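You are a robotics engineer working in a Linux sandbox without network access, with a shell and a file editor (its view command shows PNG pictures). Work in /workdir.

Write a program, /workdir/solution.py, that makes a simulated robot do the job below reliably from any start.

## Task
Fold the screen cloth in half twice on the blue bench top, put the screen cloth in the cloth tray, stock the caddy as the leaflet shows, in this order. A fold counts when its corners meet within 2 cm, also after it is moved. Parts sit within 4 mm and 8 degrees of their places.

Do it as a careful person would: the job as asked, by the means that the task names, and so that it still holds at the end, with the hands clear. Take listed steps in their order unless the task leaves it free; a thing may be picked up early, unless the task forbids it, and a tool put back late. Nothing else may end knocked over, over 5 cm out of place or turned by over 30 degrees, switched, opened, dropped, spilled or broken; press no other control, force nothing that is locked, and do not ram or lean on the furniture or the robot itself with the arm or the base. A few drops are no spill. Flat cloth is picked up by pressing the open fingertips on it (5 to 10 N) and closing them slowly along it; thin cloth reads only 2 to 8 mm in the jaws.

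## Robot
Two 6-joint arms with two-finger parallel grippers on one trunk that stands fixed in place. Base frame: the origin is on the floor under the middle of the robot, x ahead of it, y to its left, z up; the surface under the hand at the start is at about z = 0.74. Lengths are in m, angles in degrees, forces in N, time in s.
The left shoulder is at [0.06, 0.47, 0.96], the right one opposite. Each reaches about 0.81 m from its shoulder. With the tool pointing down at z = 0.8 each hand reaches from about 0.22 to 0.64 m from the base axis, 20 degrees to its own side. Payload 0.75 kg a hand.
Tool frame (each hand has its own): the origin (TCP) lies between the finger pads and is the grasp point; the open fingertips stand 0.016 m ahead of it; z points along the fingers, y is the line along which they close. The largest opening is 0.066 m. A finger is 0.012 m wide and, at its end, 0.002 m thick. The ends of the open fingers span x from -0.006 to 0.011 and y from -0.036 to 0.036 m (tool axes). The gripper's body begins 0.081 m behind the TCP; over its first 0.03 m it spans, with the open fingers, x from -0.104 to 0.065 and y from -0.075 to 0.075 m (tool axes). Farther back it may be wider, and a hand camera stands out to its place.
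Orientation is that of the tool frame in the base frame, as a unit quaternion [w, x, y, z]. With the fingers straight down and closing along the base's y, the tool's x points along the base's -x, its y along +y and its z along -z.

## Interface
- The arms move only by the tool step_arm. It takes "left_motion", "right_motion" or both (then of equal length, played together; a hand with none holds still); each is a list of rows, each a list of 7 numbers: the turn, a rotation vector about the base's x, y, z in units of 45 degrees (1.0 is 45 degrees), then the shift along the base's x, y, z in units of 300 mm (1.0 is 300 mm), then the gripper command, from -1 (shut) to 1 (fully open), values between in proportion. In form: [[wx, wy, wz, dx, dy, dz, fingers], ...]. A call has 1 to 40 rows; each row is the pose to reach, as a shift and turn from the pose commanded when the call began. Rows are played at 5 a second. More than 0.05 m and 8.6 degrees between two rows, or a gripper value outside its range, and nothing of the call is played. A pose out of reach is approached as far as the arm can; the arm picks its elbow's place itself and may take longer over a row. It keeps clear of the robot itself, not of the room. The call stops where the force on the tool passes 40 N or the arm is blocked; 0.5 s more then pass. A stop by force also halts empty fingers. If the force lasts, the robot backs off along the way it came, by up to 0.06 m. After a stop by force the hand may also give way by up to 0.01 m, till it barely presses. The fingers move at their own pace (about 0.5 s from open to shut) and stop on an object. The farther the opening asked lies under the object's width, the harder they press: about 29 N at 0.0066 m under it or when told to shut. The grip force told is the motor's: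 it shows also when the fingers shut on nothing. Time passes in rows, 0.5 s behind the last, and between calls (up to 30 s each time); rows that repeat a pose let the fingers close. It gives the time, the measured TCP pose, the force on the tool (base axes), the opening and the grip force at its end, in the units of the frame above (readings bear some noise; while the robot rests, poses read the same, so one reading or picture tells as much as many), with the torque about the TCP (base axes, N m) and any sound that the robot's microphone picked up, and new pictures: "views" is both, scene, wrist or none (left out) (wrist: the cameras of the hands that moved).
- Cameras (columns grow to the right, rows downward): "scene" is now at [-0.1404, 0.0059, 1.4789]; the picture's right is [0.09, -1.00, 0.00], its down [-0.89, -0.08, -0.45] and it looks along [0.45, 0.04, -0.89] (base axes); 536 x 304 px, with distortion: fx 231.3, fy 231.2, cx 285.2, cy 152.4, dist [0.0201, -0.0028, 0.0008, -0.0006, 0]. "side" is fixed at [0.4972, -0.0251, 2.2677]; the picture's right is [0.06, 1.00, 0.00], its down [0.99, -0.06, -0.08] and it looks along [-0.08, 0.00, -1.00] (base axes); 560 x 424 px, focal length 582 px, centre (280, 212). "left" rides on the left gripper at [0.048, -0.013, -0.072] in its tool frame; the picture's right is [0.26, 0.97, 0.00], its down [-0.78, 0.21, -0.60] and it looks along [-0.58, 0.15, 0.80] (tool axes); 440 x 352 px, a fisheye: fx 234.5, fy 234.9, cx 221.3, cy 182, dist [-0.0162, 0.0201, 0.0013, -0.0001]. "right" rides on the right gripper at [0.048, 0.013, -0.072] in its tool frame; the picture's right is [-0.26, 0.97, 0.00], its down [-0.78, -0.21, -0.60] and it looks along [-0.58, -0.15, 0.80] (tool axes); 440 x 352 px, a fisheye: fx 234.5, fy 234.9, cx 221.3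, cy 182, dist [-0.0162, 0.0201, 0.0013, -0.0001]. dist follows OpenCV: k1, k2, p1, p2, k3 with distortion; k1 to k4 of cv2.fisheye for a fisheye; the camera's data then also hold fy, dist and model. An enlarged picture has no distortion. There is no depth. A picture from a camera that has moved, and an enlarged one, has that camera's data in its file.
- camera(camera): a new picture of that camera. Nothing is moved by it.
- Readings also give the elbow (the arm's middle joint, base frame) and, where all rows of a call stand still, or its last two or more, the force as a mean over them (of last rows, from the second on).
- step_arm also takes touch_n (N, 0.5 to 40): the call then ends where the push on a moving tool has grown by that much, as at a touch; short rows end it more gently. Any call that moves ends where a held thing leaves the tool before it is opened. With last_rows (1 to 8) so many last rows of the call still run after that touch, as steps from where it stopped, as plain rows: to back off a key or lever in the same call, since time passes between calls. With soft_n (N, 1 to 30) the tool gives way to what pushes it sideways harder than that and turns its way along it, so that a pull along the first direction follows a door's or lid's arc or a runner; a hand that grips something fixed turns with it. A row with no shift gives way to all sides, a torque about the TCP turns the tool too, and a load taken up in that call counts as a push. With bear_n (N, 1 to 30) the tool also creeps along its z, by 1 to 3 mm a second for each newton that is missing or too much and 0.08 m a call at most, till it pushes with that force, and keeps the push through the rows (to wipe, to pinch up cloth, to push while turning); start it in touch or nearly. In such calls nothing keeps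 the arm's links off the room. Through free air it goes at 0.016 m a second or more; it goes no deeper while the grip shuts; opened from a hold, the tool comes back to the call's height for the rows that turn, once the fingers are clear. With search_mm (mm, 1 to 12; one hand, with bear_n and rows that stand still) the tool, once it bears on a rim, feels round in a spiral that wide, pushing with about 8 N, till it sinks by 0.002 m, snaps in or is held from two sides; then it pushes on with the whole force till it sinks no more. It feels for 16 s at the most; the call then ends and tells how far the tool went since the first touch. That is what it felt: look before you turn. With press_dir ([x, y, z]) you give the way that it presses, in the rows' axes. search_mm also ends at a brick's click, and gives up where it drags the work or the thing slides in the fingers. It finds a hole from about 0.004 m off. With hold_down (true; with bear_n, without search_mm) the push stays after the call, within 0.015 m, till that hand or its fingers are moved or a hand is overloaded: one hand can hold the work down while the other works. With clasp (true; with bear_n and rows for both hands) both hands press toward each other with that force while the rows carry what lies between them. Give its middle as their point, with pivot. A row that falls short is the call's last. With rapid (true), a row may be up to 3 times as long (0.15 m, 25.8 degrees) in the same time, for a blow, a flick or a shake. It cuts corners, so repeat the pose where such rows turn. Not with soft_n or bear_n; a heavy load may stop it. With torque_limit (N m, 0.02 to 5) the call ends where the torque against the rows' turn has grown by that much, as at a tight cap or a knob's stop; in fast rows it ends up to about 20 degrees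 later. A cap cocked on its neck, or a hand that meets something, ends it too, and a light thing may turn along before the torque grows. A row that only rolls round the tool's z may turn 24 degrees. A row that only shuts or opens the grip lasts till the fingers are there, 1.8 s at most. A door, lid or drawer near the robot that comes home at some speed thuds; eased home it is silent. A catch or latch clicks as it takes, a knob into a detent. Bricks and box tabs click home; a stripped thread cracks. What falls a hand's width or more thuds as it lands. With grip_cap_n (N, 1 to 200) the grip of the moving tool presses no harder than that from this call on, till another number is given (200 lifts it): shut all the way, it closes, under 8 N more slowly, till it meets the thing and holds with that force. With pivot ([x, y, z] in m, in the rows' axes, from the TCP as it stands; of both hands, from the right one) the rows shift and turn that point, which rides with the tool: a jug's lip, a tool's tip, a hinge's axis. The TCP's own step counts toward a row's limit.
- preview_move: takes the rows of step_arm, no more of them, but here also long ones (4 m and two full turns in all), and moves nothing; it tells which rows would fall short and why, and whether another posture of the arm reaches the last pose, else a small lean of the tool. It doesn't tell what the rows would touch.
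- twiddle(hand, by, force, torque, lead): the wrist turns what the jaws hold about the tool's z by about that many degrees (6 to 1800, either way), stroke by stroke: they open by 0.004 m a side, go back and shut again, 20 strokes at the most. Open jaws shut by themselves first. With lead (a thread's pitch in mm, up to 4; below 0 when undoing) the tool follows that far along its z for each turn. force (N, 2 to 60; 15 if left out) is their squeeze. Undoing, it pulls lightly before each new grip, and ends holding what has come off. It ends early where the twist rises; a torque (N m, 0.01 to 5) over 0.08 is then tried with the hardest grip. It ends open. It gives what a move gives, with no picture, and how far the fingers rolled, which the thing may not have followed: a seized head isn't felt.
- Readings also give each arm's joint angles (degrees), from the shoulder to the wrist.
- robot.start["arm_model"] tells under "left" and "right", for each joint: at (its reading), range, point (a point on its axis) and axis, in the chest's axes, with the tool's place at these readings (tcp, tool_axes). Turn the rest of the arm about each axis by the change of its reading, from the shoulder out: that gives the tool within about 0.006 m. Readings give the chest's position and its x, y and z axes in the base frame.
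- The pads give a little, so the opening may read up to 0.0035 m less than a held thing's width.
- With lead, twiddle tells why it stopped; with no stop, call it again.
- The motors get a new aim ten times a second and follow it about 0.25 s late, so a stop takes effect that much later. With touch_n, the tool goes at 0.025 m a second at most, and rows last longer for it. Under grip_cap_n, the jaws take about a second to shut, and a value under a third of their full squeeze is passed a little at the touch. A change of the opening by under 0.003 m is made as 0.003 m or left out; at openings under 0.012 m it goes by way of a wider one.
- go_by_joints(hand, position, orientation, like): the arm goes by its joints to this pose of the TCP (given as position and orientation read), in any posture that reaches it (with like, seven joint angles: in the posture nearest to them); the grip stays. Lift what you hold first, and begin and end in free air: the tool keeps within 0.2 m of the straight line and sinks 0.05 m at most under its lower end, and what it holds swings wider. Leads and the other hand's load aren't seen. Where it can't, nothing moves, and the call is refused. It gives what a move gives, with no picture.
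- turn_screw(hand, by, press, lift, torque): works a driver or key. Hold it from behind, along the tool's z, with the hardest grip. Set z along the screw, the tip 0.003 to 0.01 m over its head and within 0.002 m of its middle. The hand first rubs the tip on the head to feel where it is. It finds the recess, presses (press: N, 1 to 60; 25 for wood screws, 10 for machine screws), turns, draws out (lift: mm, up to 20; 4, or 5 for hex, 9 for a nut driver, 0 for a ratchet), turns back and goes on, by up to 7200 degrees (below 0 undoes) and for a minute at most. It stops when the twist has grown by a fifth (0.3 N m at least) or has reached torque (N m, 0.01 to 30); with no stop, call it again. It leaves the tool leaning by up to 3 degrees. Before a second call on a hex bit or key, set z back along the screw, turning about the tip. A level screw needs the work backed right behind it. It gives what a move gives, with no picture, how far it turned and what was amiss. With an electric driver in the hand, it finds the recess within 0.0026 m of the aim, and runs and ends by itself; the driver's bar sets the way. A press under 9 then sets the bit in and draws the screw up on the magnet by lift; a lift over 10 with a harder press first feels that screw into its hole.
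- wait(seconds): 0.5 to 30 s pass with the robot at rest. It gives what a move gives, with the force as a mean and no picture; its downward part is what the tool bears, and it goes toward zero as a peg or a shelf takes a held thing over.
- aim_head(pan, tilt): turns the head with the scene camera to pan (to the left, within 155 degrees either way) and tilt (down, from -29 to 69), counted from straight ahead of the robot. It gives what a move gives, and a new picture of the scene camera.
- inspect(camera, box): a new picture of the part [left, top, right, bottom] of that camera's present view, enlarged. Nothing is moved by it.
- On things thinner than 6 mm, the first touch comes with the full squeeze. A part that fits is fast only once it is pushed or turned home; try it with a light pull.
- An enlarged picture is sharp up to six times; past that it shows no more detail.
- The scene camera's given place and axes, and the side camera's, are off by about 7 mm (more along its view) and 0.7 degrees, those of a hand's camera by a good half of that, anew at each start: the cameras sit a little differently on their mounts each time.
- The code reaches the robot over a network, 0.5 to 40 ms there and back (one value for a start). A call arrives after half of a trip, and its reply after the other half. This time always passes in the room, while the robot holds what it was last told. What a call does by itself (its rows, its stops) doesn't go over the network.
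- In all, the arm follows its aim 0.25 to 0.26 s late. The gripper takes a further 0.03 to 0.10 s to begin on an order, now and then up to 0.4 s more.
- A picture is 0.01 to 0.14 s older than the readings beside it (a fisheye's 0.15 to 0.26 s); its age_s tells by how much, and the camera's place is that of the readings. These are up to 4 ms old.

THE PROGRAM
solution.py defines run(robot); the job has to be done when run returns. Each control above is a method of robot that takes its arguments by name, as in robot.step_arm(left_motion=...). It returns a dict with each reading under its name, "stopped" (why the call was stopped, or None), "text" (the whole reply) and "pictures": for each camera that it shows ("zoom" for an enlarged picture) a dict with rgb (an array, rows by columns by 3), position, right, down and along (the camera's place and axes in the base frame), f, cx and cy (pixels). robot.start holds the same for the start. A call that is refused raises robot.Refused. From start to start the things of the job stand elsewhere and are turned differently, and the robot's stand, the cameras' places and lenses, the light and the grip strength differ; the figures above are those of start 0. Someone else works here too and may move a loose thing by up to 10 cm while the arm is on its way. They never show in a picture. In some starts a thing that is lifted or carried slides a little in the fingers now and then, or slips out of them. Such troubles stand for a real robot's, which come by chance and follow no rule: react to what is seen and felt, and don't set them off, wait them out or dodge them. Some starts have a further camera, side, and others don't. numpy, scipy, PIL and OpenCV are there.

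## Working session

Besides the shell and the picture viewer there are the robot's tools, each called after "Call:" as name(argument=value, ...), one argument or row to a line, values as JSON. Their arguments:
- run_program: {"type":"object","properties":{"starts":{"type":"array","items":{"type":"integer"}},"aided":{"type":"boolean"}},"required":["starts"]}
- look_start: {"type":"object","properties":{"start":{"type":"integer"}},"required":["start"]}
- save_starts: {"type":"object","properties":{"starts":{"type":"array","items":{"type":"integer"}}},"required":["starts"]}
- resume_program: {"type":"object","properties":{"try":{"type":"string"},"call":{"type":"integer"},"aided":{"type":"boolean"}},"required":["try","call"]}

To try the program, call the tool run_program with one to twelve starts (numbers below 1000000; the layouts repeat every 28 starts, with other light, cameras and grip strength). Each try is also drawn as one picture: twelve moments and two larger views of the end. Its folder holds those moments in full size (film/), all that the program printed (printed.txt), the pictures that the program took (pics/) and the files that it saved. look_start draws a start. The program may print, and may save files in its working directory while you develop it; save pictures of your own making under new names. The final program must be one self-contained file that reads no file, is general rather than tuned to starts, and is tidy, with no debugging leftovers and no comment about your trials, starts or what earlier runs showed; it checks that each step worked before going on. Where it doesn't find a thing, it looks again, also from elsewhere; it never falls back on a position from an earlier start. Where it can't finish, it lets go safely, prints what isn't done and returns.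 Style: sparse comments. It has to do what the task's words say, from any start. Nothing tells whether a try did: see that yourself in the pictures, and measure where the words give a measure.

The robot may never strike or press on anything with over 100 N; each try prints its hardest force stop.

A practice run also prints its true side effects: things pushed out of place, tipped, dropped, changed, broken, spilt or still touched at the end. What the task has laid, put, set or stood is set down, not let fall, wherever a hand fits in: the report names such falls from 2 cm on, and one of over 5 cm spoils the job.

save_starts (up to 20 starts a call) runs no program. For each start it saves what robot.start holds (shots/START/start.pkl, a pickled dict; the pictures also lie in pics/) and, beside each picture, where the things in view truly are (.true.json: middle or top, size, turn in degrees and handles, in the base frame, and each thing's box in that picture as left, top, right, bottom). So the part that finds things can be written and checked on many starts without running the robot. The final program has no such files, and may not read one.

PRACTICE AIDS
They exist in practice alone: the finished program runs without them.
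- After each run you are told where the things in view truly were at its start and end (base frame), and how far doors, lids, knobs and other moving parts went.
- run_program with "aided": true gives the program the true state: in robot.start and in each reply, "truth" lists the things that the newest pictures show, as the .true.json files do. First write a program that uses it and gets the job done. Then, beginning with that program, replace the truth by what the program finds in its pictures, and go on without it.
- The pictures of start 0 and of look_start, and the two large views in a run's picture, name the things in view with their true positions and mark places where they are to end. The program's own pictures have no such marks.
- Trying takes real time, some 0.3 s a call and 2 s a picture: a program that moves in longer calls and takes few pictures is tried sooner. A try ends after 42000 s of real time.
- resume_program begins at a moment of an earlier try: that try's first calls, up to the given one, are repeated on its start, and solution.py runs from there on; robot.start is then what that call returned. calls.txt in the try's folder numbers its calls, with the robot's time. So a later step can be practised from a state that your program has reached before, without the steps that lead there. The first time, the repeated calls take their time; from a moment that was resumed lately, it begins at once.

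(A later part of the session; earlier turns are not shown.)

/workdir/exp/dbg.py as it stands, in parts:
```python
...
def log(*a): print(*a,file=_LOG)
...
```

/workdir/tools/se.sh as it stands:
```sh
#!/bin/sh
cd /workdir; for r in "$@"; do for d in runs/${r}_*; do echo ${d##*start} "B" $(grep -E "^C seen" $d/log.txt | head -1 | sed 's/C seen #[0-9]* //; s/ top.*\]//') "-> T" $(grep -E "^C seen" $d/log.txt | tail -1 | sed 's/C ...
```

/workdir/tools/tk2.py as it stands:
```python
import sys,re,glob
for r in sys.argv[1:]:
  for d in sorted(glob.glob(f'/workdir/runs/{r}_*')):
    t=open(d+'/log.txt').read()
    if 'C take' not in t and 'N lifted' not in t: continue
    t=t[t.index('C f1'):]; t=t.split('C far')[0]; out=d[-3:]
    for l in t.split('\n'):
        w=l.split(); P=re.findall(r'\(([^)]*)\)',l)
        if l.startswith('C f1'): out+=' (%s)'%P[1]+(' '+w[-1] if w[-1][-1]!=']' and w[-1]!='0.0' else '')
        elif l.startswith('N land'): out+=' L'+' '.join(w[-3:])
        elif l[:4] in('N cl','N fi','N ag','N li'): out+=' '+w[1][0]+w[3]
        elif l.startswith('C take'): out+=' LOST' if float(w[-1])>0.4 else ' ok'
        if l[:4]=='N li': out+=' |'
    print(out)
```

Call:
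run_program(
  starts=[524,537,539,511,546,547,548,549,550,551,553,554],
  aided=true,
)

```text
start 524: the program ran to its end; ended at 235 s after 157 calls; force stops 0; side effects: none; picture: runs/292_start524/film.png
truly, at the start (base frame, m): screen cloth middle [0.37, 0.07, 0.741], its own corners [[0.224, 0.223, 0.741], [0.217, -0.075, 0.741], [0.515, -0.077, 0.742], [0.52, 0.211, 0.741]], 100% lying open; blue bench top top [0.535, 0.025, 0.74], turned -90.0 degrees; cloth tray inside top [0.385, 0.36, 0.744], turned -90.0 degrees; cleaning caddy middle [0.467, -0.262, 0.754], turned 93.0 degrees; solvent bottle middle [0.257, -0.424, 0.793], turned 174.0 degrees; screen spray middle [0.313, -0.15, 0.794], turned 85.0 degrees; finger cot tube middle [0.232, -0.357, 0.775], turned 167.0 degrees; air blower middle [0.338, -0.209, 0.794], turned -83.0 degrees; swab tube middle [0.231, -0.295, 0.783], turned 140.0 degrees; lens brush middle [0.286, -0.298, 0.78], turned 160.0 degrees; inspection torch middle [0.346, -0.378, 0.782], turned -127.0 degrees; sticker tub middle [0.342, -0.321, 0.769], turned -13.0 degrees; leaflet middle [0.695, -0.257, 0.873], turned -85.0 degrees
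truly, at the end (base frame, m): screen cloth middle [0.382, 0.373, 0.748], its own corners [[0.452, 0.302, 0.746], [0.449, 0.301, 0.748], [0.453, 0.308, 0.748], [0.446, 0.304, 0.745]], 26% lying open; blue bench top top [0.535, 0.025, 0.74], turned -90.0 degrees; cloth tray inside top [0.385, 0.36, 0.744], turned -90.0 degrees; cleaning caddy middle [0.467, -0.262, 0.754], turned 93.0 degrees; solvent bottle middle [0.257, -0.424, 0.793], turned 174.0 degrees; screen spray middle [0.313, -0.15, 0.794], turned 85.0 degrees; finger cot tube middle [0.232, -0.357, 0.775], turned 167.0 degrees; air blower middle [0.338, -0.209, 0.794], turned -83.0 degrees; swab tube middle [0.231, -0.295, 0.783], turned 140.0 degrees; lens brush middle [0.286, -0.298, 0.78], turned 160.0 degrees; inspection torch middle [0.346, -0.378, 0.782], turned -127.0 degrees; sticker tub middle [0.342, -0.321, 0.769], turned -13.0 degrees; cloth tray middle [0.385, 0.36, 0.752], turned -90.0 degrees; red lead middle [0.342, -0.915, 0.742]; red power plug middle [0.49, -0.88, 0.745], turned -90.0 degrees
Stopped: end. Not done: x.

start 537: the program ran to its end; ended at 324 s after 211 calls; force stops 0; side effects: none; picture: runs/292_start537/film.png
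truly, at the start (base frame, m): screen cloth middle [0.521, -0.015, 0.741], its own corners [[0.369, 0.131, 0.741], [0.374, -0.166, 0.741], [0.672, -0.156, 0.742], [0.665, 0.132, 0.741]], 100% lying open; blue bench top top [0.635, -0.025, 0.74], turned -90.0 degrees; cloth tray inside top [0.485, 0.31, 0.744], turned -90.0 degrees; cleaning caddy middle [0.605, -0.385, 0.754], turned -91.0 degrees; solvent bottle middle [0.486, -0.205, 0.793], turned -89.0 degrees; screen spray middle [0.385, -0.201, 0.794], turned -32.0 degrees; finger cot tube middle [0.404, -0.441, 0.775], turned -43.0 degrees; air blower middle [0.486, -0.332, 0.794], turned 82.0 degrees; swab tube middle [0.344, -0.476, 0.783], turned 170.0 degrees; lens brush middle [0.526, -0.542, 0.78], turned -161.0 degrees; inspection torch middle [0.494, -0.4, 0.782], turned 153.0 degrees; sticker tub middle [0.381, -0.376, 0.769], turned -63.0 degrees; cloth tray middle [0.485, 0.31, 0.752], turned -90.0 degrees; leaflet middle [0.833, -0.283, 0.873], turned -96.0 degrees
truly, at the end (base frame, m): screen cloth middle [0.486, 0.318, 0.748], its own corners [[0.558, 0.248, 0.746], [0.554, 0.246, 0.755], [0.557, 0.255, 0.759], [0.551, 0.251, 0.745]], 27% lying open; blue bench top top [0.635, -0.025, 0.74], turned -90.0 degrees; cloth tray inside top [0.485, 0.31, 0.744], turned -90.0 degrees; cleaning caddy middle [0.605, -0.385, 0.754], turned -91.0 degrees; solvent bottle middle [0.401, -0.288, 0.793], turned -95.0 degrees; screen spray middle [0.385, -0.201, 0.794], turned -32.0 degrees; finger cot tube middle [0.404, -0.441, 0.775], turned -43.0 degrees; air blower middle [0.486, -0.332, 0.794], turned 82.0 degrees; swab tube middle [0.344, -0.476, 0.783], turned 170.0 degrees; lens brush middle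 [0.526, -0.542, 0.78], turned -161.0 degrees; inspection torch middle [0.494, -0.4, 0.782], turned 153.0 degrees; sticker tub middle [0.381, -0.376, 0.769], turned -63.0 degrees; cloth tray middle [0.485, 0.31, 0.752], turned -90.0 degrees
Stopped: end. Not done: x.

start 539: the program ran to its end; ended at 240 s after 165 calls; force stops 0; side effects: none; picture: runs/292_start539/film.png
truly, at the start (base frame, m): screen cloth middle [0.418, 0.014, 0.741], its own corners [[0.25, 0.142, 0.741], [0.289, -0.153, 0.741], [0.584, -0.109, 0.742], [0.545, 0.177, 0.741]], 100% lying open; blue bench top top [0.535, -0.025, 0.74], turned -90.0 degrees; cloth tray inside top [0.385, 0.31, 0.744], turned -90.0 degrees; cleaning caddy middle [0.491, -0.402, 0.754], turned -100.0 degrees; solvent bottle middle [0.251, -0.336, 0.793], turned -157.0 degrees; screen spray middle [0.341, -0.402, 0.794], turned 72.0 degrees; finger cot tube middle [0.331, -0.223, 0.775], turned -139.0 degrees; air blower middle [0.351, -0.326, 0.794], turned -103.0 degrees; swab tube middle [0.206, -0.4, 0.783], turned 161.0 degrees; lens brush middle [0.498, -0.223, 0.78], turned -71.0 degrees; inspection torch middle [0.243, -0.488, 0.782], turned -122.0 degrees; sticker tub middle [0.27, -0.187, 0.769], turned 3.0 degrees; cloth tray middle [0.385, 0.31, 0.752], turned -90.0 degrees; leaflet middle [0.755, -0.314, 0.873], turned -88.0 degrees
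truly, at the end (base frame, m): screen cloth middle [0.379, 0.324, 0.748], its own corners [[0.444, 0.247, 0.747], [0.435, 0.243, 0.756], [0.438, 0.252, 0.759], [0.441, 0.249, 0.745]], 26% lying open; blue bench top top [0.535, -0.025, 0.74], turned -90.0 degrees; cloth tray inside top [0.385, 0.31, 0.744], turned -90.0 degrees; cleaning caddy middle [0.491, -0.402, 0.754], turned -100.0 degrees; solvent bottle middle [0.251, -0.336, 0.793], turned -157.0 degrees; screen spray middle [0.341, -0.402, 0.794], turned 72.0 degrees; finger cot tube middle [0.331, -0.223, 0.775], turned -139.0 degrees; air blower middle [0.351, -0.326, 0.794], turned -103.0 degrees; swab tube middle [0.206, -0.4, 0.783], turned 161.0 degrees; lens brush middle [0.498, -0.223, 0.78], turned -71.0 degrees; inspection torch middle [0.243, -0.488, 0.782], turned -122.0 degrees; sticker tub middle [0.27, -0.187, 0.769], turned 3.0 degrees; cloth tray middle [0.385, 0.31, 0.752], turned -90.0 degrees
Stopped: end. Not done: x.

start 511: the program ran to its end; ended at 236 s after 157 calls; force stops 0; side effects: none; picture: runs/292_start511/film.png
truly, at the start (base frame, m): screen cloth middle [0.418, 0.014, 0.741], its own corners [[0.25, 0.142, 0.741], [0.289, -0.153, 0.741], [0.584, -0.109, 0.742], [0.545, 0.177, 0.741]], 100% lying open; blue bench top top [0.535, -0.025, 0.74], turned -90.0 degrees; cloth tray inside top [0.385, 0.31, 0.744], turned -90.0 degrees; cleaning caddy middle [0.491, -0.402, 0.754], turned -100.0 degrees; solvent bottle middle [0.251, -0.336, 0.793], turned -157.0 degrees; screen spray middle [0.341, -0.402, 0.794], turned 72.0 degrees; finger cot tube middle [0.331, -0.223, 0.775], turned -139.0 degrees; air blower middle [0.351, -0.326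, 0.794], turned -103.0 degrees; swab tube middle [0.206, -0.4, 0.783], turned 161.0 degrees; lens brush middle [0.498, -0.223, 0.78], turned -71.0 degrees; inspection torch middle [0.243, -0.488, 0.782], turned -122.0 degrees; sticker tub middle [0.27, -0.187, 0.769], turned 3.0 degrees; cloth tray middle [0.385, 0.31, 0.752], turned -90.0 degrees
truly, at the end (base frame, m): screen cloth middle [0.38, 0.327, 0.748], its own corners [[0.446, 0.253, 0.747], [0.442, 0.248, 0.755], [0.443, 0.255, 0.759], [0.442, 0.255, 0.745]], 26% lying open; blue bench top top [0.535, -0.025, 0.74], turned -90.0 degrees; cloth tray inside top [0.385, 0.31, 0.744], turned -90.0 degrees; cleaning caddy middle [0.491, -0.402, 0.754], turned -100.0 degrees; solvent bottle middle [0.251, -0.336, 0.793], turned -157.0 degrees; screen spray middle [0.341, -0.402, 0.794], turned 72.0 degrees; finger cot tube middle [0.331, -0.223, 0.775], turned -139.0 degrees; air blower middle [0.351, -0.326, 0.794], turned -103.0 degrees; swab tube middle [0.206, -0.4, 0.783], turned 161.0 degrees; lens brush middle [0.498, -0.223, 0.78], turned -71.0 degrees; inspection torch middle [0.243, -0.488, 0.782], turned -122.0 degrees; sticker tub middle [0.27, -0.187, 0.769], turned 3.0 degrees; cloth tray middle [0.385, 0.31, 0.752], turned -90.0 degrees
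Stopped: end. Not done: x.

start 546: the program ran to its end; ended at 283 s after 179 calls; force stops 0; side effects: none; picture: runs/292_start546/film.png
truly, at the start (base frame, m): screen cloth middle [0.368, 0.153, 0.741], its own corners [[0.193, 0.272, 0.741], [0.248, -0.021, 0.741], [0.541, 0.039, 0.742], [0.486, 0.322, 0.741]], 100% lying open; blue bench top top [0.535, 0.125, 0.74], turned -90.0 degrees; cloth tray inside top [0.385, 0.46, 0.744], turned -90.0 degrees; cleaning caddy middle [0.511, -0.208, 0.754], turned -101.0 degrees; solvent bottle middle [0.384, -0.248, 0.793], turned -149.0 degrees; screen spray middle [0.277, -0.182, 0.794], turned -45.0 degrees; finger cot tube middle [0.344, -0.182, 0.775], turned 98.0 degrees; air blower middle [0.362, -0.045, 0.794], turned 105.0 degrees; swab tube middle [0.209, -0.012, 0.783], turned 150.0 degrees; lens brush middle [0.224, -0.096, 0.78], turned -2.0 degrees; inspection torch middle [0.318, -0.275, 0.782], turned 176.0 degrees; sticker tub middle [0.383, -0.396, 0.769], turned -143.0 degrees
truly, at the end (base frame, m): screen cloth middle [0.385, 0.483, 0.748], its own corners [[0.456, 0.413, 0.747], [0.454, 0.411, 0.748], [0.453, 0.416, 0.759], [0.454, 0.417, 0.745]], 27% lying open; blue bench top top [0.535, 0.125, 0.74], turned -90.0 degrees; cloth tray inside top [0.385, 0.46, 0.744], turned -90.0 degrees; cleaning caddy middle [0.511, -0.208, 0.754], turned -101.0 degrees; solvent bottle middle [0.384, -0.248, 0.793], turned -149.0 degrees; screen spray middle [0.277, -0.182, 0.794], turned -45.0 degrees; finger cot tube middle [0.344, -0.182, 0.775], turned 98.0 degrees; air blower middle [0.27, -0.352, 0.794], turned 80.0 degrees; swab tube middle [0.209, -0.012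, 0.783], turned 150.0 degrees; lens brush middle [0.224, -0.096, 0.78], turned -2.0 degrees; inspection torch middle [0.318, -0.275, 0.782], turned 176.0 degrees; sticker tub middle [0.383, -0.396, 0.769], turned -143.0 degrees; cloth tray middle [0.385, 0.46, 0.752], turned -90.0 degrees; red lead middle [0.342, -0.815, 0.742]; red power plug middle [0.49, -0.78, 0.745], turned -90.0 degrees; red usb plug middle [0.488, -0.85, 0.744], turned -90.0 degrees
Stopped: end. Not done: x.

start 547: the program ran to its end; ended at 247 s after 163 calls; force stops 0; side effects: none; picture: runs/292_start547/film.png
truly, at the start (base frame, m): screen cloth middle [0.467, 0.057, 0.741], its own corners [[0.309, 0.198, 0.741], [0.325, -0.1, 0.741], [0.623, -0.079, 0.742], [0.606, 0.209, 0.741]], 100% lying open; blue bench top top [0.585, 0.025, 0.74], turned -90.0 degrees; cloth tray inside top [0.435, 0.36, 0.744], turned -90.0 degrees; cleaning caddy middle [0.585, -0.282, 0.754], turned -89.0 degrees; solvent bottle middle [0.546, -0.467, 0.793], turned 120.0 degrees; screen spray middle [0.347, -0.14, 0.794], turned -118.0 degrees; finger cot tube middle [0.433, -0.196, 0.775], turned -109.0 degrees; air blower middle [0.339, -0.456, 0.794], turned -77.0 degrees; swab tube middle [0.383, -0.323, 0.783], turned 75.0 degrees; lens brush middle [0.282, -0.282, 0.78], turned -89.0 degrees; inspection torch middle [0.331, -0.317, 0.782], turned 164.0 degrees; sticker tub middle [0.282, -0.205, 0.769], turned 43.0 degrees; leaflet middle [0.766, -0.265, 0.873], turned -90.0 degrees; cloth tray middle [0.435, 0.36, 0.752], turned -90.0 degrees
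truly, at the end (base frame, m): screen cloth middle [0.441, 0.369, 0.748], its own corners [[0.515, 0.305, 0.747], [0.514, 0.298, 0.756], [0.517, 0.309, 0.759], [0.51, 0.309, 0.745]], 26% lying open; blue bench top top [0.585, 0.025, 0.74], turned -90.0 degrees; cloth tray inside top [0.435, 0.36, 0.744], turned -90.0 degrees; cleaning caddy middle [0.585, -0.282, 0.754], turned -89.0 degrees; solvent bottle middle [0.546, -0.467, 0.793], turned 120.0 degrees; screen spray middle [0.347, -0.14, 0.794], turned -118.0 degrees; finger cot tube middle [0.433, -0.196, 0.775], turned -109.0 degrees; air blower middle [0.339, -0.456, 0.794], turned -77.0 degrees; swab tube middle [0.383, -0.323, 0.783], turned 75.0 degrees; lens brush middle [0.282, -0.282, 0.78], turned -89.0 degrees; inspection torch middle [0.331, -0.317, 0.782], turned 164.0 degrees; sticker tub middle [0.282, -0.205, 0.769], turned 43.0 degrees; cloth tray middle [0.435, 0.36, 0.752], turned -90.0 degrees; red lead middle [0.392, -0.915, 0.742]
Stopped: end. Not done: x.

start 548: the program ran to its end; ended at 239 s after 161 calls; force stops 0; side effects: none; picture: runs/292_start548/film.png
truly, at the start (base frame, m): screen cloth middle [0.413, 0.089, 0.741], its own corners [[0.252, 0.225, 0.741], [0.276, -0.071, 0.741], [0.573, -0.042, 0.742], [0.548, 0.245, 0.741]], 100% lying open; blue bench top top [0.585, 0.075, 0.74], turned -90.0 degrees; cloth tray inside top [0.435, 0.41, 0.744], turned -90.0 degrees; cleaning caddy middle [0.533, -0.368, 0.754], turned 97.0 degrees; solvent bottle middle [0.293, -0.338, 0.793], turned -163.0 degrees; screen spray middle [0.26, -0.239, 0.794], turned -27.0 degrees; finger cot tube middle [0.279, -0.181, 0.775], turned -73.0 degrees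; air blower middle [0.379, -0.098, 0.794], turned 19.0 degrees; swab tube middle [0.403, -0.449, 0.783], turned -125.0 degrees; lens brush middle [0.349, -0.46, 0.78], turned -29.0 degrees; inspection torch middle [0.447, -0.131, 0.782], turned 4.0 degrees; sticker tub middle [0.381, -0.336, 0.769], turned -53.0 degrees; leaflet middle [0.752, -0.184, 0.873], turned -83.0 degrees
truly, at the end (base frame, m): screen cloth middle [0.434, 0.432, 0.748], its own corners [[0.509, 0.365, 0.747], [0.504, 0.361, 0.748], [0.502, 0.367, 0.761], [0.504, 0.368, 0.745]], 27% lying open; blue bench top top [0.585, 0.075, 0.74], turned -90.0 degrees; cloth tray inside top [0.435, 0.41, 0.744], turned -90.0 degrees; cleaning caddy middle [0.533, -0.368, 0.754], turned 97.0 degrees; solvent bottle middle [0.293, -0.338, 0.793], turned -163.0 degrees; screen spray middle [0.26, -0.239, 0.794], turned -27.0 degrees; finger cot tube middle [0.279, -0.181, 0.775], turned -73.0 degrees; air blower middle [0.379, -0.098, 0.794], turned 19.0 degrees; swab tube middle [0.403, -0.449, 0.783], turned -125.0 degrees; lens brush middle [0.349, -0.46, 0.78], turned -29.0 degrees; inspection torch middle [0.447, -0.131, 0.782], turned 4.0 degrees; sticker tub middle [0.381, -0.336, 0.769], turned -53.0 degrees; cloth tray middle [0.435, 0.41, 0.752], turned -90.0 degrees; red lead middle [0.392, -0.865, 0.742]; red power plug middle [0.54, -0.83, 0.745], turned -90.0 degrees
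Stopped: end. Not done: x.

start 549: the program ran to its end; ended at 249 s after 154 calls; force stops 0; side effects: none; picture: runs/292_start549/film.png
truly, at the start (base frame, m): screen cloth middle [0.397, 0.068, 0.741], its own corners [[0.251, 0.221, 0.741], [0.243, -0.077, 0.741], [0.542, -0.08, 0.742], [0.548, 0.209, 0.741]], 100% lying open; blue bench top top [0.535, 0.025, 0.74], turned -90.0 degrees; cloth tray inside top [0.385, 0.36, 0.744], turned -90.0 degrees; cleaning caddy middle [0.518, -0.411, 0.754], turned -89.0 degrees; solvent bottle middle [0.387, -0.519, 0.793], turned 156.0 degrees; screen spray middle [0.293, -0.296, 0.794], turned 68.0 degrees; finger cot tube middle [0.39, -0.396, 0.775], turned -9.0 degrees; air blower middle [0.233, -0.199, 0.794], turned 111.0 degrees; swab tube middle [0.442, -0.143, 0.783], turned 63.0 degrees; lens brush middle [0.293, -0.406, 0.78], turned -78.0 degrees; inspection torch middle [0.352, -0.225, 0.782], turned -46.0 degrees; sticker tub middle [0.233, -0.339, 0.769], turned -1.0 degrees; cloth tray middle [0.385, 0.36, 0.752], turned -90.0 degrees
truly, at the end (base frame, m): screen cloth middle [0.377, 0.382, 0.748], its own corners [[0.444, 0.306, 0.746], [0.44, 0.303, 0.753], [0.443, 0.312, 0.757], [0.434, 0.308, 0.745]], 26% lying open; blue bench top top [0.535, 0.025, 0.74], turned -90.0 degrees; cloth tray inside top [0.385, 0.36, 0.744], turned -90.0 degrees; cleaning caddy middle [0.518, -0.411, 0.754], turned -89.0 degrees; solvent bottle middle [0.387, -0.519, 0.793], turned 156.0 degrees; screen spray middle [0.293, -0.296, 0.794], turned 68.0 degrees; finger cot tube middle [0.39, -0.396, 0.775], turned -9.0 degrees; air blower middle [0.233, -0.199, 0.794],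 turned 111.0 degrees; swab tube middle [0.442, -0.143, 0.783], turned 63.0 degrees; lens brush middle [0.293, -0.406, 0.78], turned -78.0 degrees; inspection torch middle [0.352, -0.225, 0.782], turned -46.0 degrees; sticker tub middle [0.233, -0.339, 0.769], turned -1.0 degrees; cloth tray middle [0.385, 0.36, 0.752], turned -90.0 degrees; red lead middle [0.342, -0.915, 0.742]; red power plug middle [0.49, -0.88, 0.745], turned -90.0 degrees
Stopped: end. Not done: x.

start 550: the program ran to its end; ended at 274 s after 175 calls; force stops 0; side effects: none; picture: runs/292_start550/film.png
truly, at the start (base frame, m): screen cloth middle [0.49, 0.107, 0.741], its own corners [[0.335, 0.251, 0.741], [0.345, -0.046, 0.741], [0.644, -0.032, 0.742], [0.632, 0.257, 0.741]], 100% lying open; blue bench top top [0.585, 0.075, 0.74], turned -90.0 degrees; cloth tray inside top [0.435, 0.41, 0.744], turned -90.0 degrees; cleaning caddy middle [0.569, -0.259, 0.754], turned -99.0 degrees; solvent bottle middle [0.334, -0.462, 0.793], turned -127.0 degrees; screen spray middle [0.4, -0.434, 0.794], turned -120.0 degrees; finger cot tube middle [0.354, -0.286, 0.775], turned -148.0 degrees; air blower middle [0.296, -0.357, 0.794], turned 49.0 degrees; swab tube middle [0.342, -0.114, 0.783], turned -29.0 degrees; lens brush middle [0.455, -0.205, 0.78], turned 36.0 degrees; inspection torch middle [0.454, -0.121, 0.782], turned -91.0 degrees; sticker tub middle [0.39, -0.174, 0.769], turned -39.0 degrees
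truly, at the end (base frame, m): screen cloth middle [0.432, 0.43, 0.748], its own corners [[0.503, 0.359, 0.747], [0.497, 0.357, 0.756], [0.496, 0.361, 0.76], [0.499, 0.362, 0.745]], 26% lying open; blue bench top top [0.585, 0.075, 0.74], turned -90.0 degrees; cloth tray inside top [0.435, 0.41, 0.744], turned -90.0 degrees; cleaning caddy middle [0.569, -0.259, 0.754], turned -99.0 degrees; solvent bottle middle [0.334, -0.462, 0.793], turned -127.0 degrees; screen spray middle [0.4, -0.434, 0.794], turned -120.0 degrees; finger cot tube middle [0.354, -0.286, 0.775], turned -148.0 degrees; air blower middle [0.296, -0.357, 0.794], turned 49.0 degrees; swab tube middle [0.342, -0.114, 0.783], turned -29.0 degrees; lens brush middle [0.455, -0.205, 0.78], turned 36.0 degrees; inspection torch middle [0.304, -0.202, 0.782], turned -85.0 degrees; sticker tub middle [0.39, -0.174, 0.769], turned -39.0 degrees; cloth tray middle [0.435, 0.41, 0.752], turned -90.0 degrees; red lead middle [0.392, -0.865, 0.742]; red power plug middle [0.54, -0.83, 0.745], turned -90.0 degrees
Stopped: end. Not done: x.

start 551: the program ran to its end; ended at 262 s after 179 calls; force stops 0; side effects: none; picture: runs/292_start551/film.png
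truly, at the start (base frame, m): screen cloth middle [0.407, 0.12, 0.741], its own corners [[0.243, 0.253, 0.741], [0.273, -0.043, 0.741], [0.57, -0.008, 0.742], [0.539, 0.279, 0.741]], 100% lying open; blue bench top top [0.585, 0.075, 0.74], turned -90.0 degrees; cloth tray inside top [0.435, 0.41, 0.744], turned -90.0 degrees; cleaning caddy middle [0.554, -0.308, 0.754], turned -65.0 degrees; solvent bottle middle [0.398, -0.307, 0.793], turned 50.0 degrees; screen spray middle [0.264, -0.337, 0.794], turned -171.0 degrees; finger cot tube middle [0.329, -0.388, 0.775], turned 166.0 degrees; air blower middle [0.293, -0.264, 0.794], turned 148.0 degrees; swab tube middle [0.291, -0.1, 0.783], turned -156.0 degrees; lens brush middle [0.447, -0.135, 0.78], turned -152.0 degrees; inspection torch middle [0.368, -0.442, 0.782], turned 43.0 degrees; sticker tub middle [0.385, -0.114, 0.769], turned -142.0 degrees; leaflet middle [0.774, -0.225, 0.873], turned -90.0 degrees; cloth tray middle [0.435, 0.41, 0.752], turned -90.0 degrees
truly, at the end (base frame, m): screen cloth middle [0.432, 0.413, 0.749], its own corners [[0.519, 0.36, 0.745], [0.511, 0.35, 0.759], [0.512, 0.366, 0.758], [0.496, 0.349, 0.745]], 27% lying open; blue bench top top [0.585, 0.075, 0.74], turned -90.0 degrees; cloth tray inside top [0.435, 0.41, 0.744], turned -90.0 degrees; cleaning caddy middle [0.554, -0.308, 0.754], turned -65.0 degrees; solvent bottle middle [0.398, -0.307, 0.793], turned 50.0 degrees; screen spray middle [0.264, -0.337, 0.794], turned -171.0 degrees; finger cot tube middle [0.329, -0.388, 0.775], turned 166.0 degrees; air blower middle [0.293, -0.264, 0.794], turned 148.0 degrees; swab tube middle [0.291, -0.1, 0.783], turned -156.0 degrees; lens brush middle [0.447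, -0.135, 0.78], turned -152.0 degrees; inspection torch middle [0.368, -0.442, 0.782], turned 43.0 degrees; sticker tub middle [0.385, -0.114, 0.769], turned -142.0 degrees; cloth tray middle [0.435, 0.41, 0.752], turned -90.0 degrees; red lead middle [0.392, -0.865, 0.742]; red power plug middle [0.54, -0.83, 0.745], turned -90.0 degrees
Stopped: end. Not done: x.

start 553: the program ran to its end; ended at 284 s after 179 calls; force stops 0; side effects: none; picture: runs/292_start553/film.png
truly, at the start (base frame, m): screen cloth middle [0.412, 0.213, 0.741], its own corners [[0.248, 0.346, 0.741], [0.278, 0.05, 0.741], [0.575, 0.085, 0.742], [0.544, 0.372, 0.741]], 100% lying open; blue bench top top [0.535, 0.175, 0.74], turned -90.0 degrees; cloth tray inside top [0.385, 0.51, 0.744], turned -90.0 degrees; cleaning caddy middle [0.525, -0.125, 0.754], turned -81.0 degrees; solvent bottle middle [0.397, -0.008, 0.793], turned 28.0 degrees; screen spray middle [0.332, -0.146, 0.794], turned 57.0 degrees; finger cot tube middle [0.352, -0.213, 0.775], turned 65.0 degrees; air blower middle [0.218, -0.168, 0.794], turned -100.0 degrees; swab tube middle [0.283, -0.286, 0.783], turned 72.0 degrees; lens brush middle [0.307, -0.069, 0.78], turned -36.0 degrees; inspection torch middle [0.294, -0.206, 0.782], turned -155.0 degrees; sticker tub middle [0.247, -0.035, 0.769], turned 18.0 degrees; leaflet middle [0.728, -0.11, 0.873], turned -92.0 degrees
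truly, at the end (base frame, m): screen cloth middle [0.382, 0.533, 0.748], its own corners [[0.453, 0.461, 0.747], [0.449, 0.459, 0.748], [0.448, 0.467, 0.761], [0.45, 0.465, 0.745]], 26% lying open; blue bench top top [0.535, 0.175, 0.74], turned -90.0 degrees; cloth tray inside top [0.385, 0.51, 0.744], turned -90.0 degrees; cleaning caddy middle [0.525, -0.125, 0.754], turned -81.0 degrees; solvent bottle middle [0.409, -0.279, 0.793], turned 3.0 degrees; screen spray middle [0.332, -0.146, 0.794], turned 57.0 degrees; finger cot tube middle [0.352, -0.213, 0.775], turned 65.0 degrees; air blower middle [0.218, -0.168, 0.794], turned -100.0 degrees; swab tube middle [0.283, -0.286, 0.783], turned 72.0 degrees; lens brush middle [0.307, -0.069, 0.78], turned -36.0 degrees; inspection torch middle [0.294, -0.206, 0.782], turned -155.0 degrees; sticker tub middle [0.247, -0.035, 0.769], turned 18.0 degrees; cloth tray middle [0.385, 0.51, 0.752], turned -90.0 degrees; red lead middle [0.342, -0.765, 0.742]; red power plug middle [0.49, -0.73, 0.745], turned -90.0 degrees; red usb plug middle [0.488, -0.8, 0.744], turned -90.0 degrees
Stopped: end. Not done: x.

start 554: the program ran to its end; ended at 271 s after 178 calls; force stops 0; side effects: none; picture: runs/292_start554/film.png
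truly, at the start (base frame, m): screen cloth middle [0.412, 0.011, 0.741], its own corners [[0.261, 0.159, 0.741], [0.263, -0.139, 0.741], [0.562, -0.132, 0.742], [0.558, 0.157, 0.741]], 99% lying open; blue bench top top [0.585, -0.025, 0.74], turned -90.0 degrees; cloth tray inside top [0.435, 0.31, 0.744], turned -90.0 degrees; cleaning caddy middle [0.577, -0.285, 0.754], turned -97.0 degrees; solvent bottle middle [0.511, -0.472, 0.793], turned 170.0 degrees; screen spray middle [0.366, -0.189, 0.794], turned -3.0 degrees; finger cot tube middle [0.316, -0.332, 0.775], turned 171.0 degrees; air blower middle [0.382, -0.336, 0.794], turned 148.0 degrees; swab tube middle [0.463, -0.348, 0.783], turned 85.0 degrees; lens brush middle [0.313, -0.475, 0.78], turned 7.0 degrees; inspection torch middle [0.297, -0.263, 0.782], turned -175.0 degrees; sticker tub middle [0.367, -0.267, 0.769], turned 161.0 degrees; cloth tray middle [0.435, 0.31, 0.752], turned -90.0 degrees
truly, at the end (base frame, m): screen cloth middle [0.429, 0.322, 0.748], its own corners [[0.499, 0.253, 0.747], [0.498, 0.251, 0.757], [0.497, 0.254, 0.76], [0.494, 0.255, 0.745]], 25% lying open; blue bench top top [0.585, -0.025, 0.74], turned -90.0 degrees; cloth tray inside top [0.435, 0.31, 0.744], turned -90.0 degrees; cleaning caddy middle [0.577, -0.285, 0.754], turned -97.0 degrees; solvent bottle middle [0.511, -0.472, 0.793], turned 170.0 degrees; screen spray middle [0.274, -0.408, 0.794], turned -29.0 degrees; finger cot tube middle [0.316, -0.332, 0.775], turned 171.0 degrees; air blower middle [0.382, -0.336, 0.794], turned 148.0 degrees; swab tube middle [0.463, -0.348, 0.783], turned 85.0 degrees; lens brush middle [0.313, -0.475, 0.78], turned 7.0 degrees; inspection torch middle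 [0.297, -0.263, 0.782], turned -175.0 degrees; sticker tub middle [0.367, -0.267, 0.769], turned 161.0 degrees; cloth tray middle [0.435, 0.31, 0.752], turned -90.0 degrees
Stopped: end. Not done: x.
```

```bash
cd /workdir && python3 tools/tk2.py 292; tools/se.sh 292; sed -n '/^N hang/,$p' runs/292_start551/log.txt | cut -c1-200 | head -30; grep -H "SAVE strip" runs/29[12]_*/log.txt | sed 's/runs.//; s/.log.txt:SAVE strip /:/' | tr '\n' ' '
```

```text
511 (4 5 2) L-5.2 2.7 2.7 (-4 3 11) 13.3 c7.6 l6.1 | ok
524 (5 7 2) LNone 5.7 3.3 (1 1 9) 12.9 c5.3 l2.4 | ok
537 (3 5 2) LNone 3.6 3.2 (-2 4 8) 13.0 c7.0 l7.0 | ok
539 (4 5 2) LNone 3.1 3.2 (-2 3 13) 11.2 c5.8 l4.2 | ok
546 (2 5 2) LNone 2.1 3.1 (4 3 30) 13.3 c4.3 l2.9 | ok
547 (4 4 2) LNone 3.5 3.1 (-4 4 9) 12.4 c5.9 l4.3 | ok
548 (3 5 2) LNone 3.0 2.9 (-4 2 28) 12.8 c4.2 l2.9 | ok
549 (-1 1 2) LNone 4.8 3.4 (0 -1 11) 11.6 c8.3 l8.3 | ok
550 (3 4 2) LNone 3.6 3.2 (-2 2 9) 13.0 c6.1 l4.9 | ok
551 (-1 1 2) LNone 3.3 3.1 (4 1 15) 12.2 c12.4 f10.7 a9.3 l10.5 | (-8 3 15) LNone 3.2 3.0 (-3 3 9) 11.7 c3.8 l3.9 | ok
553 (4 6 2) LNone 2.5 3.0 (0 5 28) 12.5 c4.3 l2.9 | ok
554 (4 5 2) LNone 4.8 3.0 (-4 2 11) 13.1 c5.6 l4.3 | ok
511 B (2 7 2) (13 3 10) (6 1 15) max 17 8.0 3.1 -> T (2 4 2) (7 0 10) (-0 1 14) max 14 4.8 3.2 D0
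524 B (1 10 0) (5 6 1) (3 7 3) max 10 1.3 2.1 -> T (2 6 1) (3 3 3) (-4 7 3) max 9 0.8 5.5 D0
537 B (0 12 1) (4 8 10) (-2 3 15) max 17 1.8 8.9 -> T (3 7 1) (5 3 10) (-4 6 14) max 16 1.1 9.0 D1
539 B (5 5 2) (13 1 11) (9 -2 14) max 17 6.0 5.3 -> T (2 3 2) (6 -6 11) (-3 -3 14) max 15 3.6 7.6 D0
546 B (20 17 0) (29 14 2) (24 11 14) max 32 5.5 3.6 -> T (4 2 2) (6 -0 3) (1 -1 14) max 14 3.3 2.7 D0
547 B (4 5 2) (14 2 11) (8 -2 14) max 18 6.0 5.2 -> T (4 5 2) (11 4 11) (0 7 14) max 16 3.6 9.2 D0
548 B (2 8 2) (10 2 2) (0 0 16) max 17 4.8 7.8 -> T (3 5 2) (7 0 3) (1 -2 16) max 16 2.9 5.9 D0
549 B (1 13 0) (6 10 7) (-0 9 14) max 17 4.0 3.1 -> T (2 10 1) (5 6 8) (-4 9 12) max 16 2.4 6.3 D0
550 B (2 7 1) (9 0 11) (3 -2 15) max 17 3.5 7.2 -> T (3 4 2) (5 -2 11) (1 -3 15) max 15 2.1 5.6 D0
551 B (-9 24 0) (1 14 15) (-12 13 13) max 26 7.5 9.6 -> T (-11 23 0) (-1 15 14) (-17 16 13) max 27 4.5 13.0 D0
553 B (3 7 2) (8 4 3) (-1 -1 17) max 17 4.5 8.1 -> T (4 3 2) (6 -1 3) (-2 -2 16) max 16 2.7 7.5 D0
554 B (3 8 1) (14 3 12) (6 2 15) max 19 10.0 3.8 -> T (2 5 2) (4 4 12) (1 3 15) max 15 6.0 2.1 D0
N hang #49 (138 -10 39) (141 -8 39) (-156 14 54) (-156 -0 45)
N laid #51 [0.0024, 0.0024]
C f1 #55 (2 9 0) (-1 1 2) c3,c2 (147 58) (-149 68) [-149.7   69.9] [151.1  67.6] [nan 3.5]
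SAVE strip 57
N near #59 [-149.6   68.4]
N land #66 [-4.7  2.2] None 3.3 3.1
C f1 #67 (1 9 0) (4 1 15) c3,c2 (147 58) (-132 66) 12.2
N closed #70 12.4
N firm #71 10.7
N again #73 9.3
N lifted #75 10.5
C f1 #77 (1 9 0) (-8 3 15) c3,c2 (147 58) (-136 68) 0.0
N near #80 [-143.6   68.7]
N land #87 [-3.9  4.2] None 3.2 3.0
C f1 #88 (1 9 0) (-3 3 9) c3,c2 (147 58) (-117 66) 11.7
STOP call 91 stopped in row 8 (left hand): the held thing left the tool; the commanded pose is now the measured one
N closed #91 3.8
N lifted #93 3.9
C take #95 (-10 24 -1) (-1 4 6) c3,c2 (147 58) (-63 63) 3.9 0.0
C far #98 (-10 24 -1) (-2 4 6) c3,c2 (147 58) (46 61) [151.1  67.6] [141.3  81. ]
C held #101 (-9 24 -1) (-41 14 18) (-40 10 12) max 47 top 32 c3 (147 58 1) [-31.9 -20.8]
N cling #106 0.0 0.0
C f2 #110 (-9 24 0) (-1 13 18) (-17 12 17) max 27 top 25 c3 (147 58 0) 
C tap #117 (-9 24 0) (1 14 15) (-12 12 14) max 26 top 25 c3 (147 58 0) 
C first #121 (-9 24 0) (1 14 15) (-12 12 14) max 26 top 25 c3 (147 58 0) [148.8  82.3] [-12.5 -11.5]
C tap #128 (-9 24 0) (1 14 15) (-12 13 13) max 26 top 25 c3 (147 58 0) 
C seen #132 (-9 24 0) (1 14 15) (-12 13 13) max 26 top 25 c3 (147 58 0) [148.8  83. ] [-12.5 -11.3] 7.5 9.6
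SAVE packet 134
N tray #136 [-1. -1.] 0.24200000000000008
N packet #138 [ 7.  -6.7] [159.5 154.7] 1.4
291_start480:84 291_start506:60 291_start511:57 291_start513:60 291_start519:59 291_start523:64 291_start524:61 291_start525:99 291_start528:58 291_start530:60 291_start537:82 291_start539:56 292_start511:57 292_start524:59 292_start537:74 292_start539:58 292_start546:75 292_start547:64 292_start548:60 292_start549:59 292_start550:77 292_start551:57 292_start553:83 292_start554:73 
```

```bash
cd /workdir; python3 - <<'E'
import glob,re
for d in sorted(glob.glob('/workdir/runs/2[3-9]*_start*')):
    try: t=open(d+'/log.txt').read()
    except: continue
    if 'C far' not in t or 'N hang' not in t: continue
    t=t[t.index('C f1'):t.index('C far')]
    if t.count('N near')<2: continue
    out=d.split('/')[-1]
    for l in t.split('\n'):
        w=l.split(); P=re.findall(r'\(([^)]*)\)',l)
        if l.startswith(('C f1','C take')): out+=' <%s|%s|%s>'%(P[0],P[1],P[3])
        elif l.startswith('N near'): out+='\n     near '+re.findall(r'\[(.*)\]',l)[0]
        elif l.startswith('N land'): out+=' L'+re.findall(r'\[(.*)\]',l)[0]
        elif l[:4] in('N cl','N fi','N ag','N li'): out+=' '+w[1][0]+w[3]
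        elif l[:4]=='STOP': out+=' STOP'
    print(out)
E
sed -n '/^N plan/,/^C f2/p' runs/292_start546/log.txt | cut -c1-200
```

```text
238_start430 <3 8 1|2 4 2|-147 68>
     near -147.    71.9 L-6.   3.6 <3 7 1|-3 1 17|-123 67> c11.7 f11.1 a9.3 l10.5
     near -144.9   70.4 L-5.   3.4 <3 7 1|-4 5 14|-119 66> c8.1 l8.1 <3 7 1|-2 5 16|-69 67>
241_start474 <6 6 2|5 8 2|-147 63>
     near -148.2   70.8 L-4.7  3.7 <6 6 2|-1 2 15|-124 57> c6.0 l1.7 <6 6 2|72 18 68|-140 41> <6 6 2|14 8 12|-146 59>
     near -145.8   69.6 L-3.6  3.  <6 6 2|8 3 19|-119 53> c4.8 l2.5 <6 6 2|1 2 16|-65 56>
241_start477 <6 7 1|4 7 2|-152 63>
     near -152.1   68.1 L-6.8  4.8 <2 9 1|2 5 2|-129 58> c5.1 l2.1 <2 9 1|70 26 56|-143 34> <2 9 1|18 2 2|-150 61>
     near -149.4   63.1 L-5.1  4.5 <2 9 1|-1 0 4|-123 55> c10.6 f5.8 STOP l2.6 <2 9 1|-0 -2 0|-68 49>
241_start480 <5 7 1|4 7 2|-150 62>
     near -151.    69.3 L-5.5  4.7 <4 8 1|-3 5 17|-121 59> c12.8 f11.2 a9.7 l11.0 <4 8 1|5 10 7|-146 62>
     near -149.5   70.3 L-5.5  4.6 <4 7 1|-3 8 16|-123 60> c13.0 f11.0 a9.7 l11.0 <4 7 1|5 10 6|-147 63>
     near -149.7   71.5 L-4.   1.9 <4 7 1|-2 8 17|-123 61> c12.8 f11.2 a9.4 l10.4 <4 7 1|4 10 4|-146 62>
     near -148.4   71.3 L-5.4  4.  <4 7 1|-4 11 17|-119 59> c12.4 f10.6 a3.1 l3.1 <4 7 1|-0 6 31|-68 60>
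241_start484 <5 11 0|3 8 2|-150 63>
     near -150.9   70.6 L-4.5  3.5 <4 12 0|-3 6 17|-124 60> c12.2 f10.4 a8.3 l5.7 <1 14 -1|69 30 74|-140 33> <-2 17 -1|1 3 5|-145 60>
     near -147.7   65.7 L-3.6  3.6 <-2 17 -1|-3 2 4|-120 61> c4.4 l3.1 <-2 17 -1|-1 3 -1|-66 57>
278_start506 <5 8 1|4 6 2|-146 63>
     near -146.2   68.8 L-6.1  5.  <2 11 -1|-7 1 9|-115 61> c1.8 l0.0 <2 11 -1|5 6 4|-143 60>
     near -146.2   68.8 L-5.3  3.5 <2 11 -1|-11 8 10|-115 58> c12.4 f10.8 a9.0 l10.1 <2 11 -1|1 7 3|-143 59>
     near -146.2   68.8 L-6.6  3.6 <2 10 -1|-11 4 11|-113 58> c10.8 f10.1 a2.5 l2.5 <1 10 -1|-1 6 -1|-64 59>
279_start526 <4 8 1|3 3 2|-146 69>
     near -146.3   70.8 L-4.6  3.9 <1 9 1|-3 -0 17|-123 66> c12.7 f10.8 a9.2 l10.5 <1 9 1|-8 2 17|-131 68>
     near -146.3   70.8 L-5.4  4.6 <-3 16 -1|5 -2 4|-132 70> c5.9 l4.1 <-4 15 -1|-1 -1 -2|-70 70>
279_start532 <7 6 2|4 10 1|-156 57>
     near -155.2   68.2 L-5.6  4.  <6 6 1|-5 5 19|-128 57> c12.9 f11.0 a9.1 l10.6 <6 6 1|4 10 11|-152 57>
     near -152.9   66.7 L-3.8  3.  <6 7 1|-2 3 29|-126 56> c4.9 l3.0 <6 7 1|3 2 32|-73 55>
291_start480 <4 6 1|3 3 2|-151 64>
     near -151.3   67.6 L-6.1  1.9 <4 6 1|2 0 13|-131 63> c12.8 f10.8 a9.7 l11.0 <4 6 1|-0 2 8|-145 66>
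     near -151.3   67.6 L-4.6  3.6 <3 6 1|-3 2 9|-126 66> c6.5 l5.0 <4 6 1|-3 4 7|-71 65>
291_start506 <7 4 2|5 5 0|-145 65>
     near -145.3   68.7 L-4.8  4.3 <5 5 1|-5 3 10|-114 62> c5.5 l0.0 <1 8 1|16 2 -3|-141 62>
     near -143.9   67.2 L-6.4  4.  <1 8 1|-5 4 3|-113 60> c6.0 l2.3 <-1 10 1|-1 -6 9|-69 56>
292_start551 <2 9 0|-1 1 2|-149 68>
     near -149.6   68.4 L-4.7  2.2 <1 9 0|4 1 15|-132 66> c12.4 f10.7 a9.3 l10.5 <1 9 0|-8 3 15|-136 68>
     near -143.6   68.7 L-3.9  4.2 <1 9 0|-3 3 9|-117 66> STOP c3.8 l3.9 <-10 24 -1|-1 4 6|-63 63>
N plan #34 [418. 113.] 0.0 17.2 ['air blower']
N --- #34 air blower [54.4  0. ] 12.0 12.0
P stand #36 [-0.4  2.4  0. ] 0.64 0.65 
N others #36 0.32/81 0.41/7 0.70/4 0.57/61 0.30/133 0.37/114 0.42/84 0.44/10
P down #38 [1.2 0.6 1.2] 0.71 
N gap #39 36.4 19.4
P held #41 [ 0.2 -0.6 -0.2] [ 0.2 -0.3] 51 59 49 49 47 55 36 36 23 true [-250.9  -52. ] z100 t0
N plan #50 [418. 113.] 0.0 17.2 []
N down #61 [ 0.5 -1.3] [-0.5  1.9]
STOP call 63 stopped in row 5 (right hand): the held thing left the tool; the commanded pose is now the measured one
N pinch #64 [0.0025, 0.0025] [-0.2  0.5] [0.7 1.3] 7.5 1.7
N hang #67 (142 -16 43) (148 -6 42) (-149 13 45) (-148 -4 39)
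N laid #69 [0.0025, 0.0025]
C f1 #73 (20 17 0) (2 5 2) c3,c2 (129 50) (-153 58) [-151.    64.1] [151.4  67.9] [nan 6.3]
SAVE strip 75
N near #77 [-151.3   63.5]
N land #83 [-4.4  2.8] None 2.1 3.1
C f1 #84 (20 17 0) (4 3 30) c3,c2 (129 50) (-125 58) 13.3
N closed #87 4.3
N lifted #89 2.9
C take #91 (20 17 0) (0 0 31) c3,c2 (129 50) (-69 57) 2.9 0.0
C far #94 (20 17 0) (-0 -1 30) c3,c2 (129 50) (40 61) [151.4  67.9] [150.6  68.3]
C held #97 (20 17 3) (-15 5 43) (-15 5 13) max 54 top 44 c3 (129 50 0) [-36.3 -23.1]
N cling #102 0.0 0.0
C f2 #106 (19 17 0) (29 14 3) (10 10 20) max 32 top 21 c3 (130 50 0) 
```

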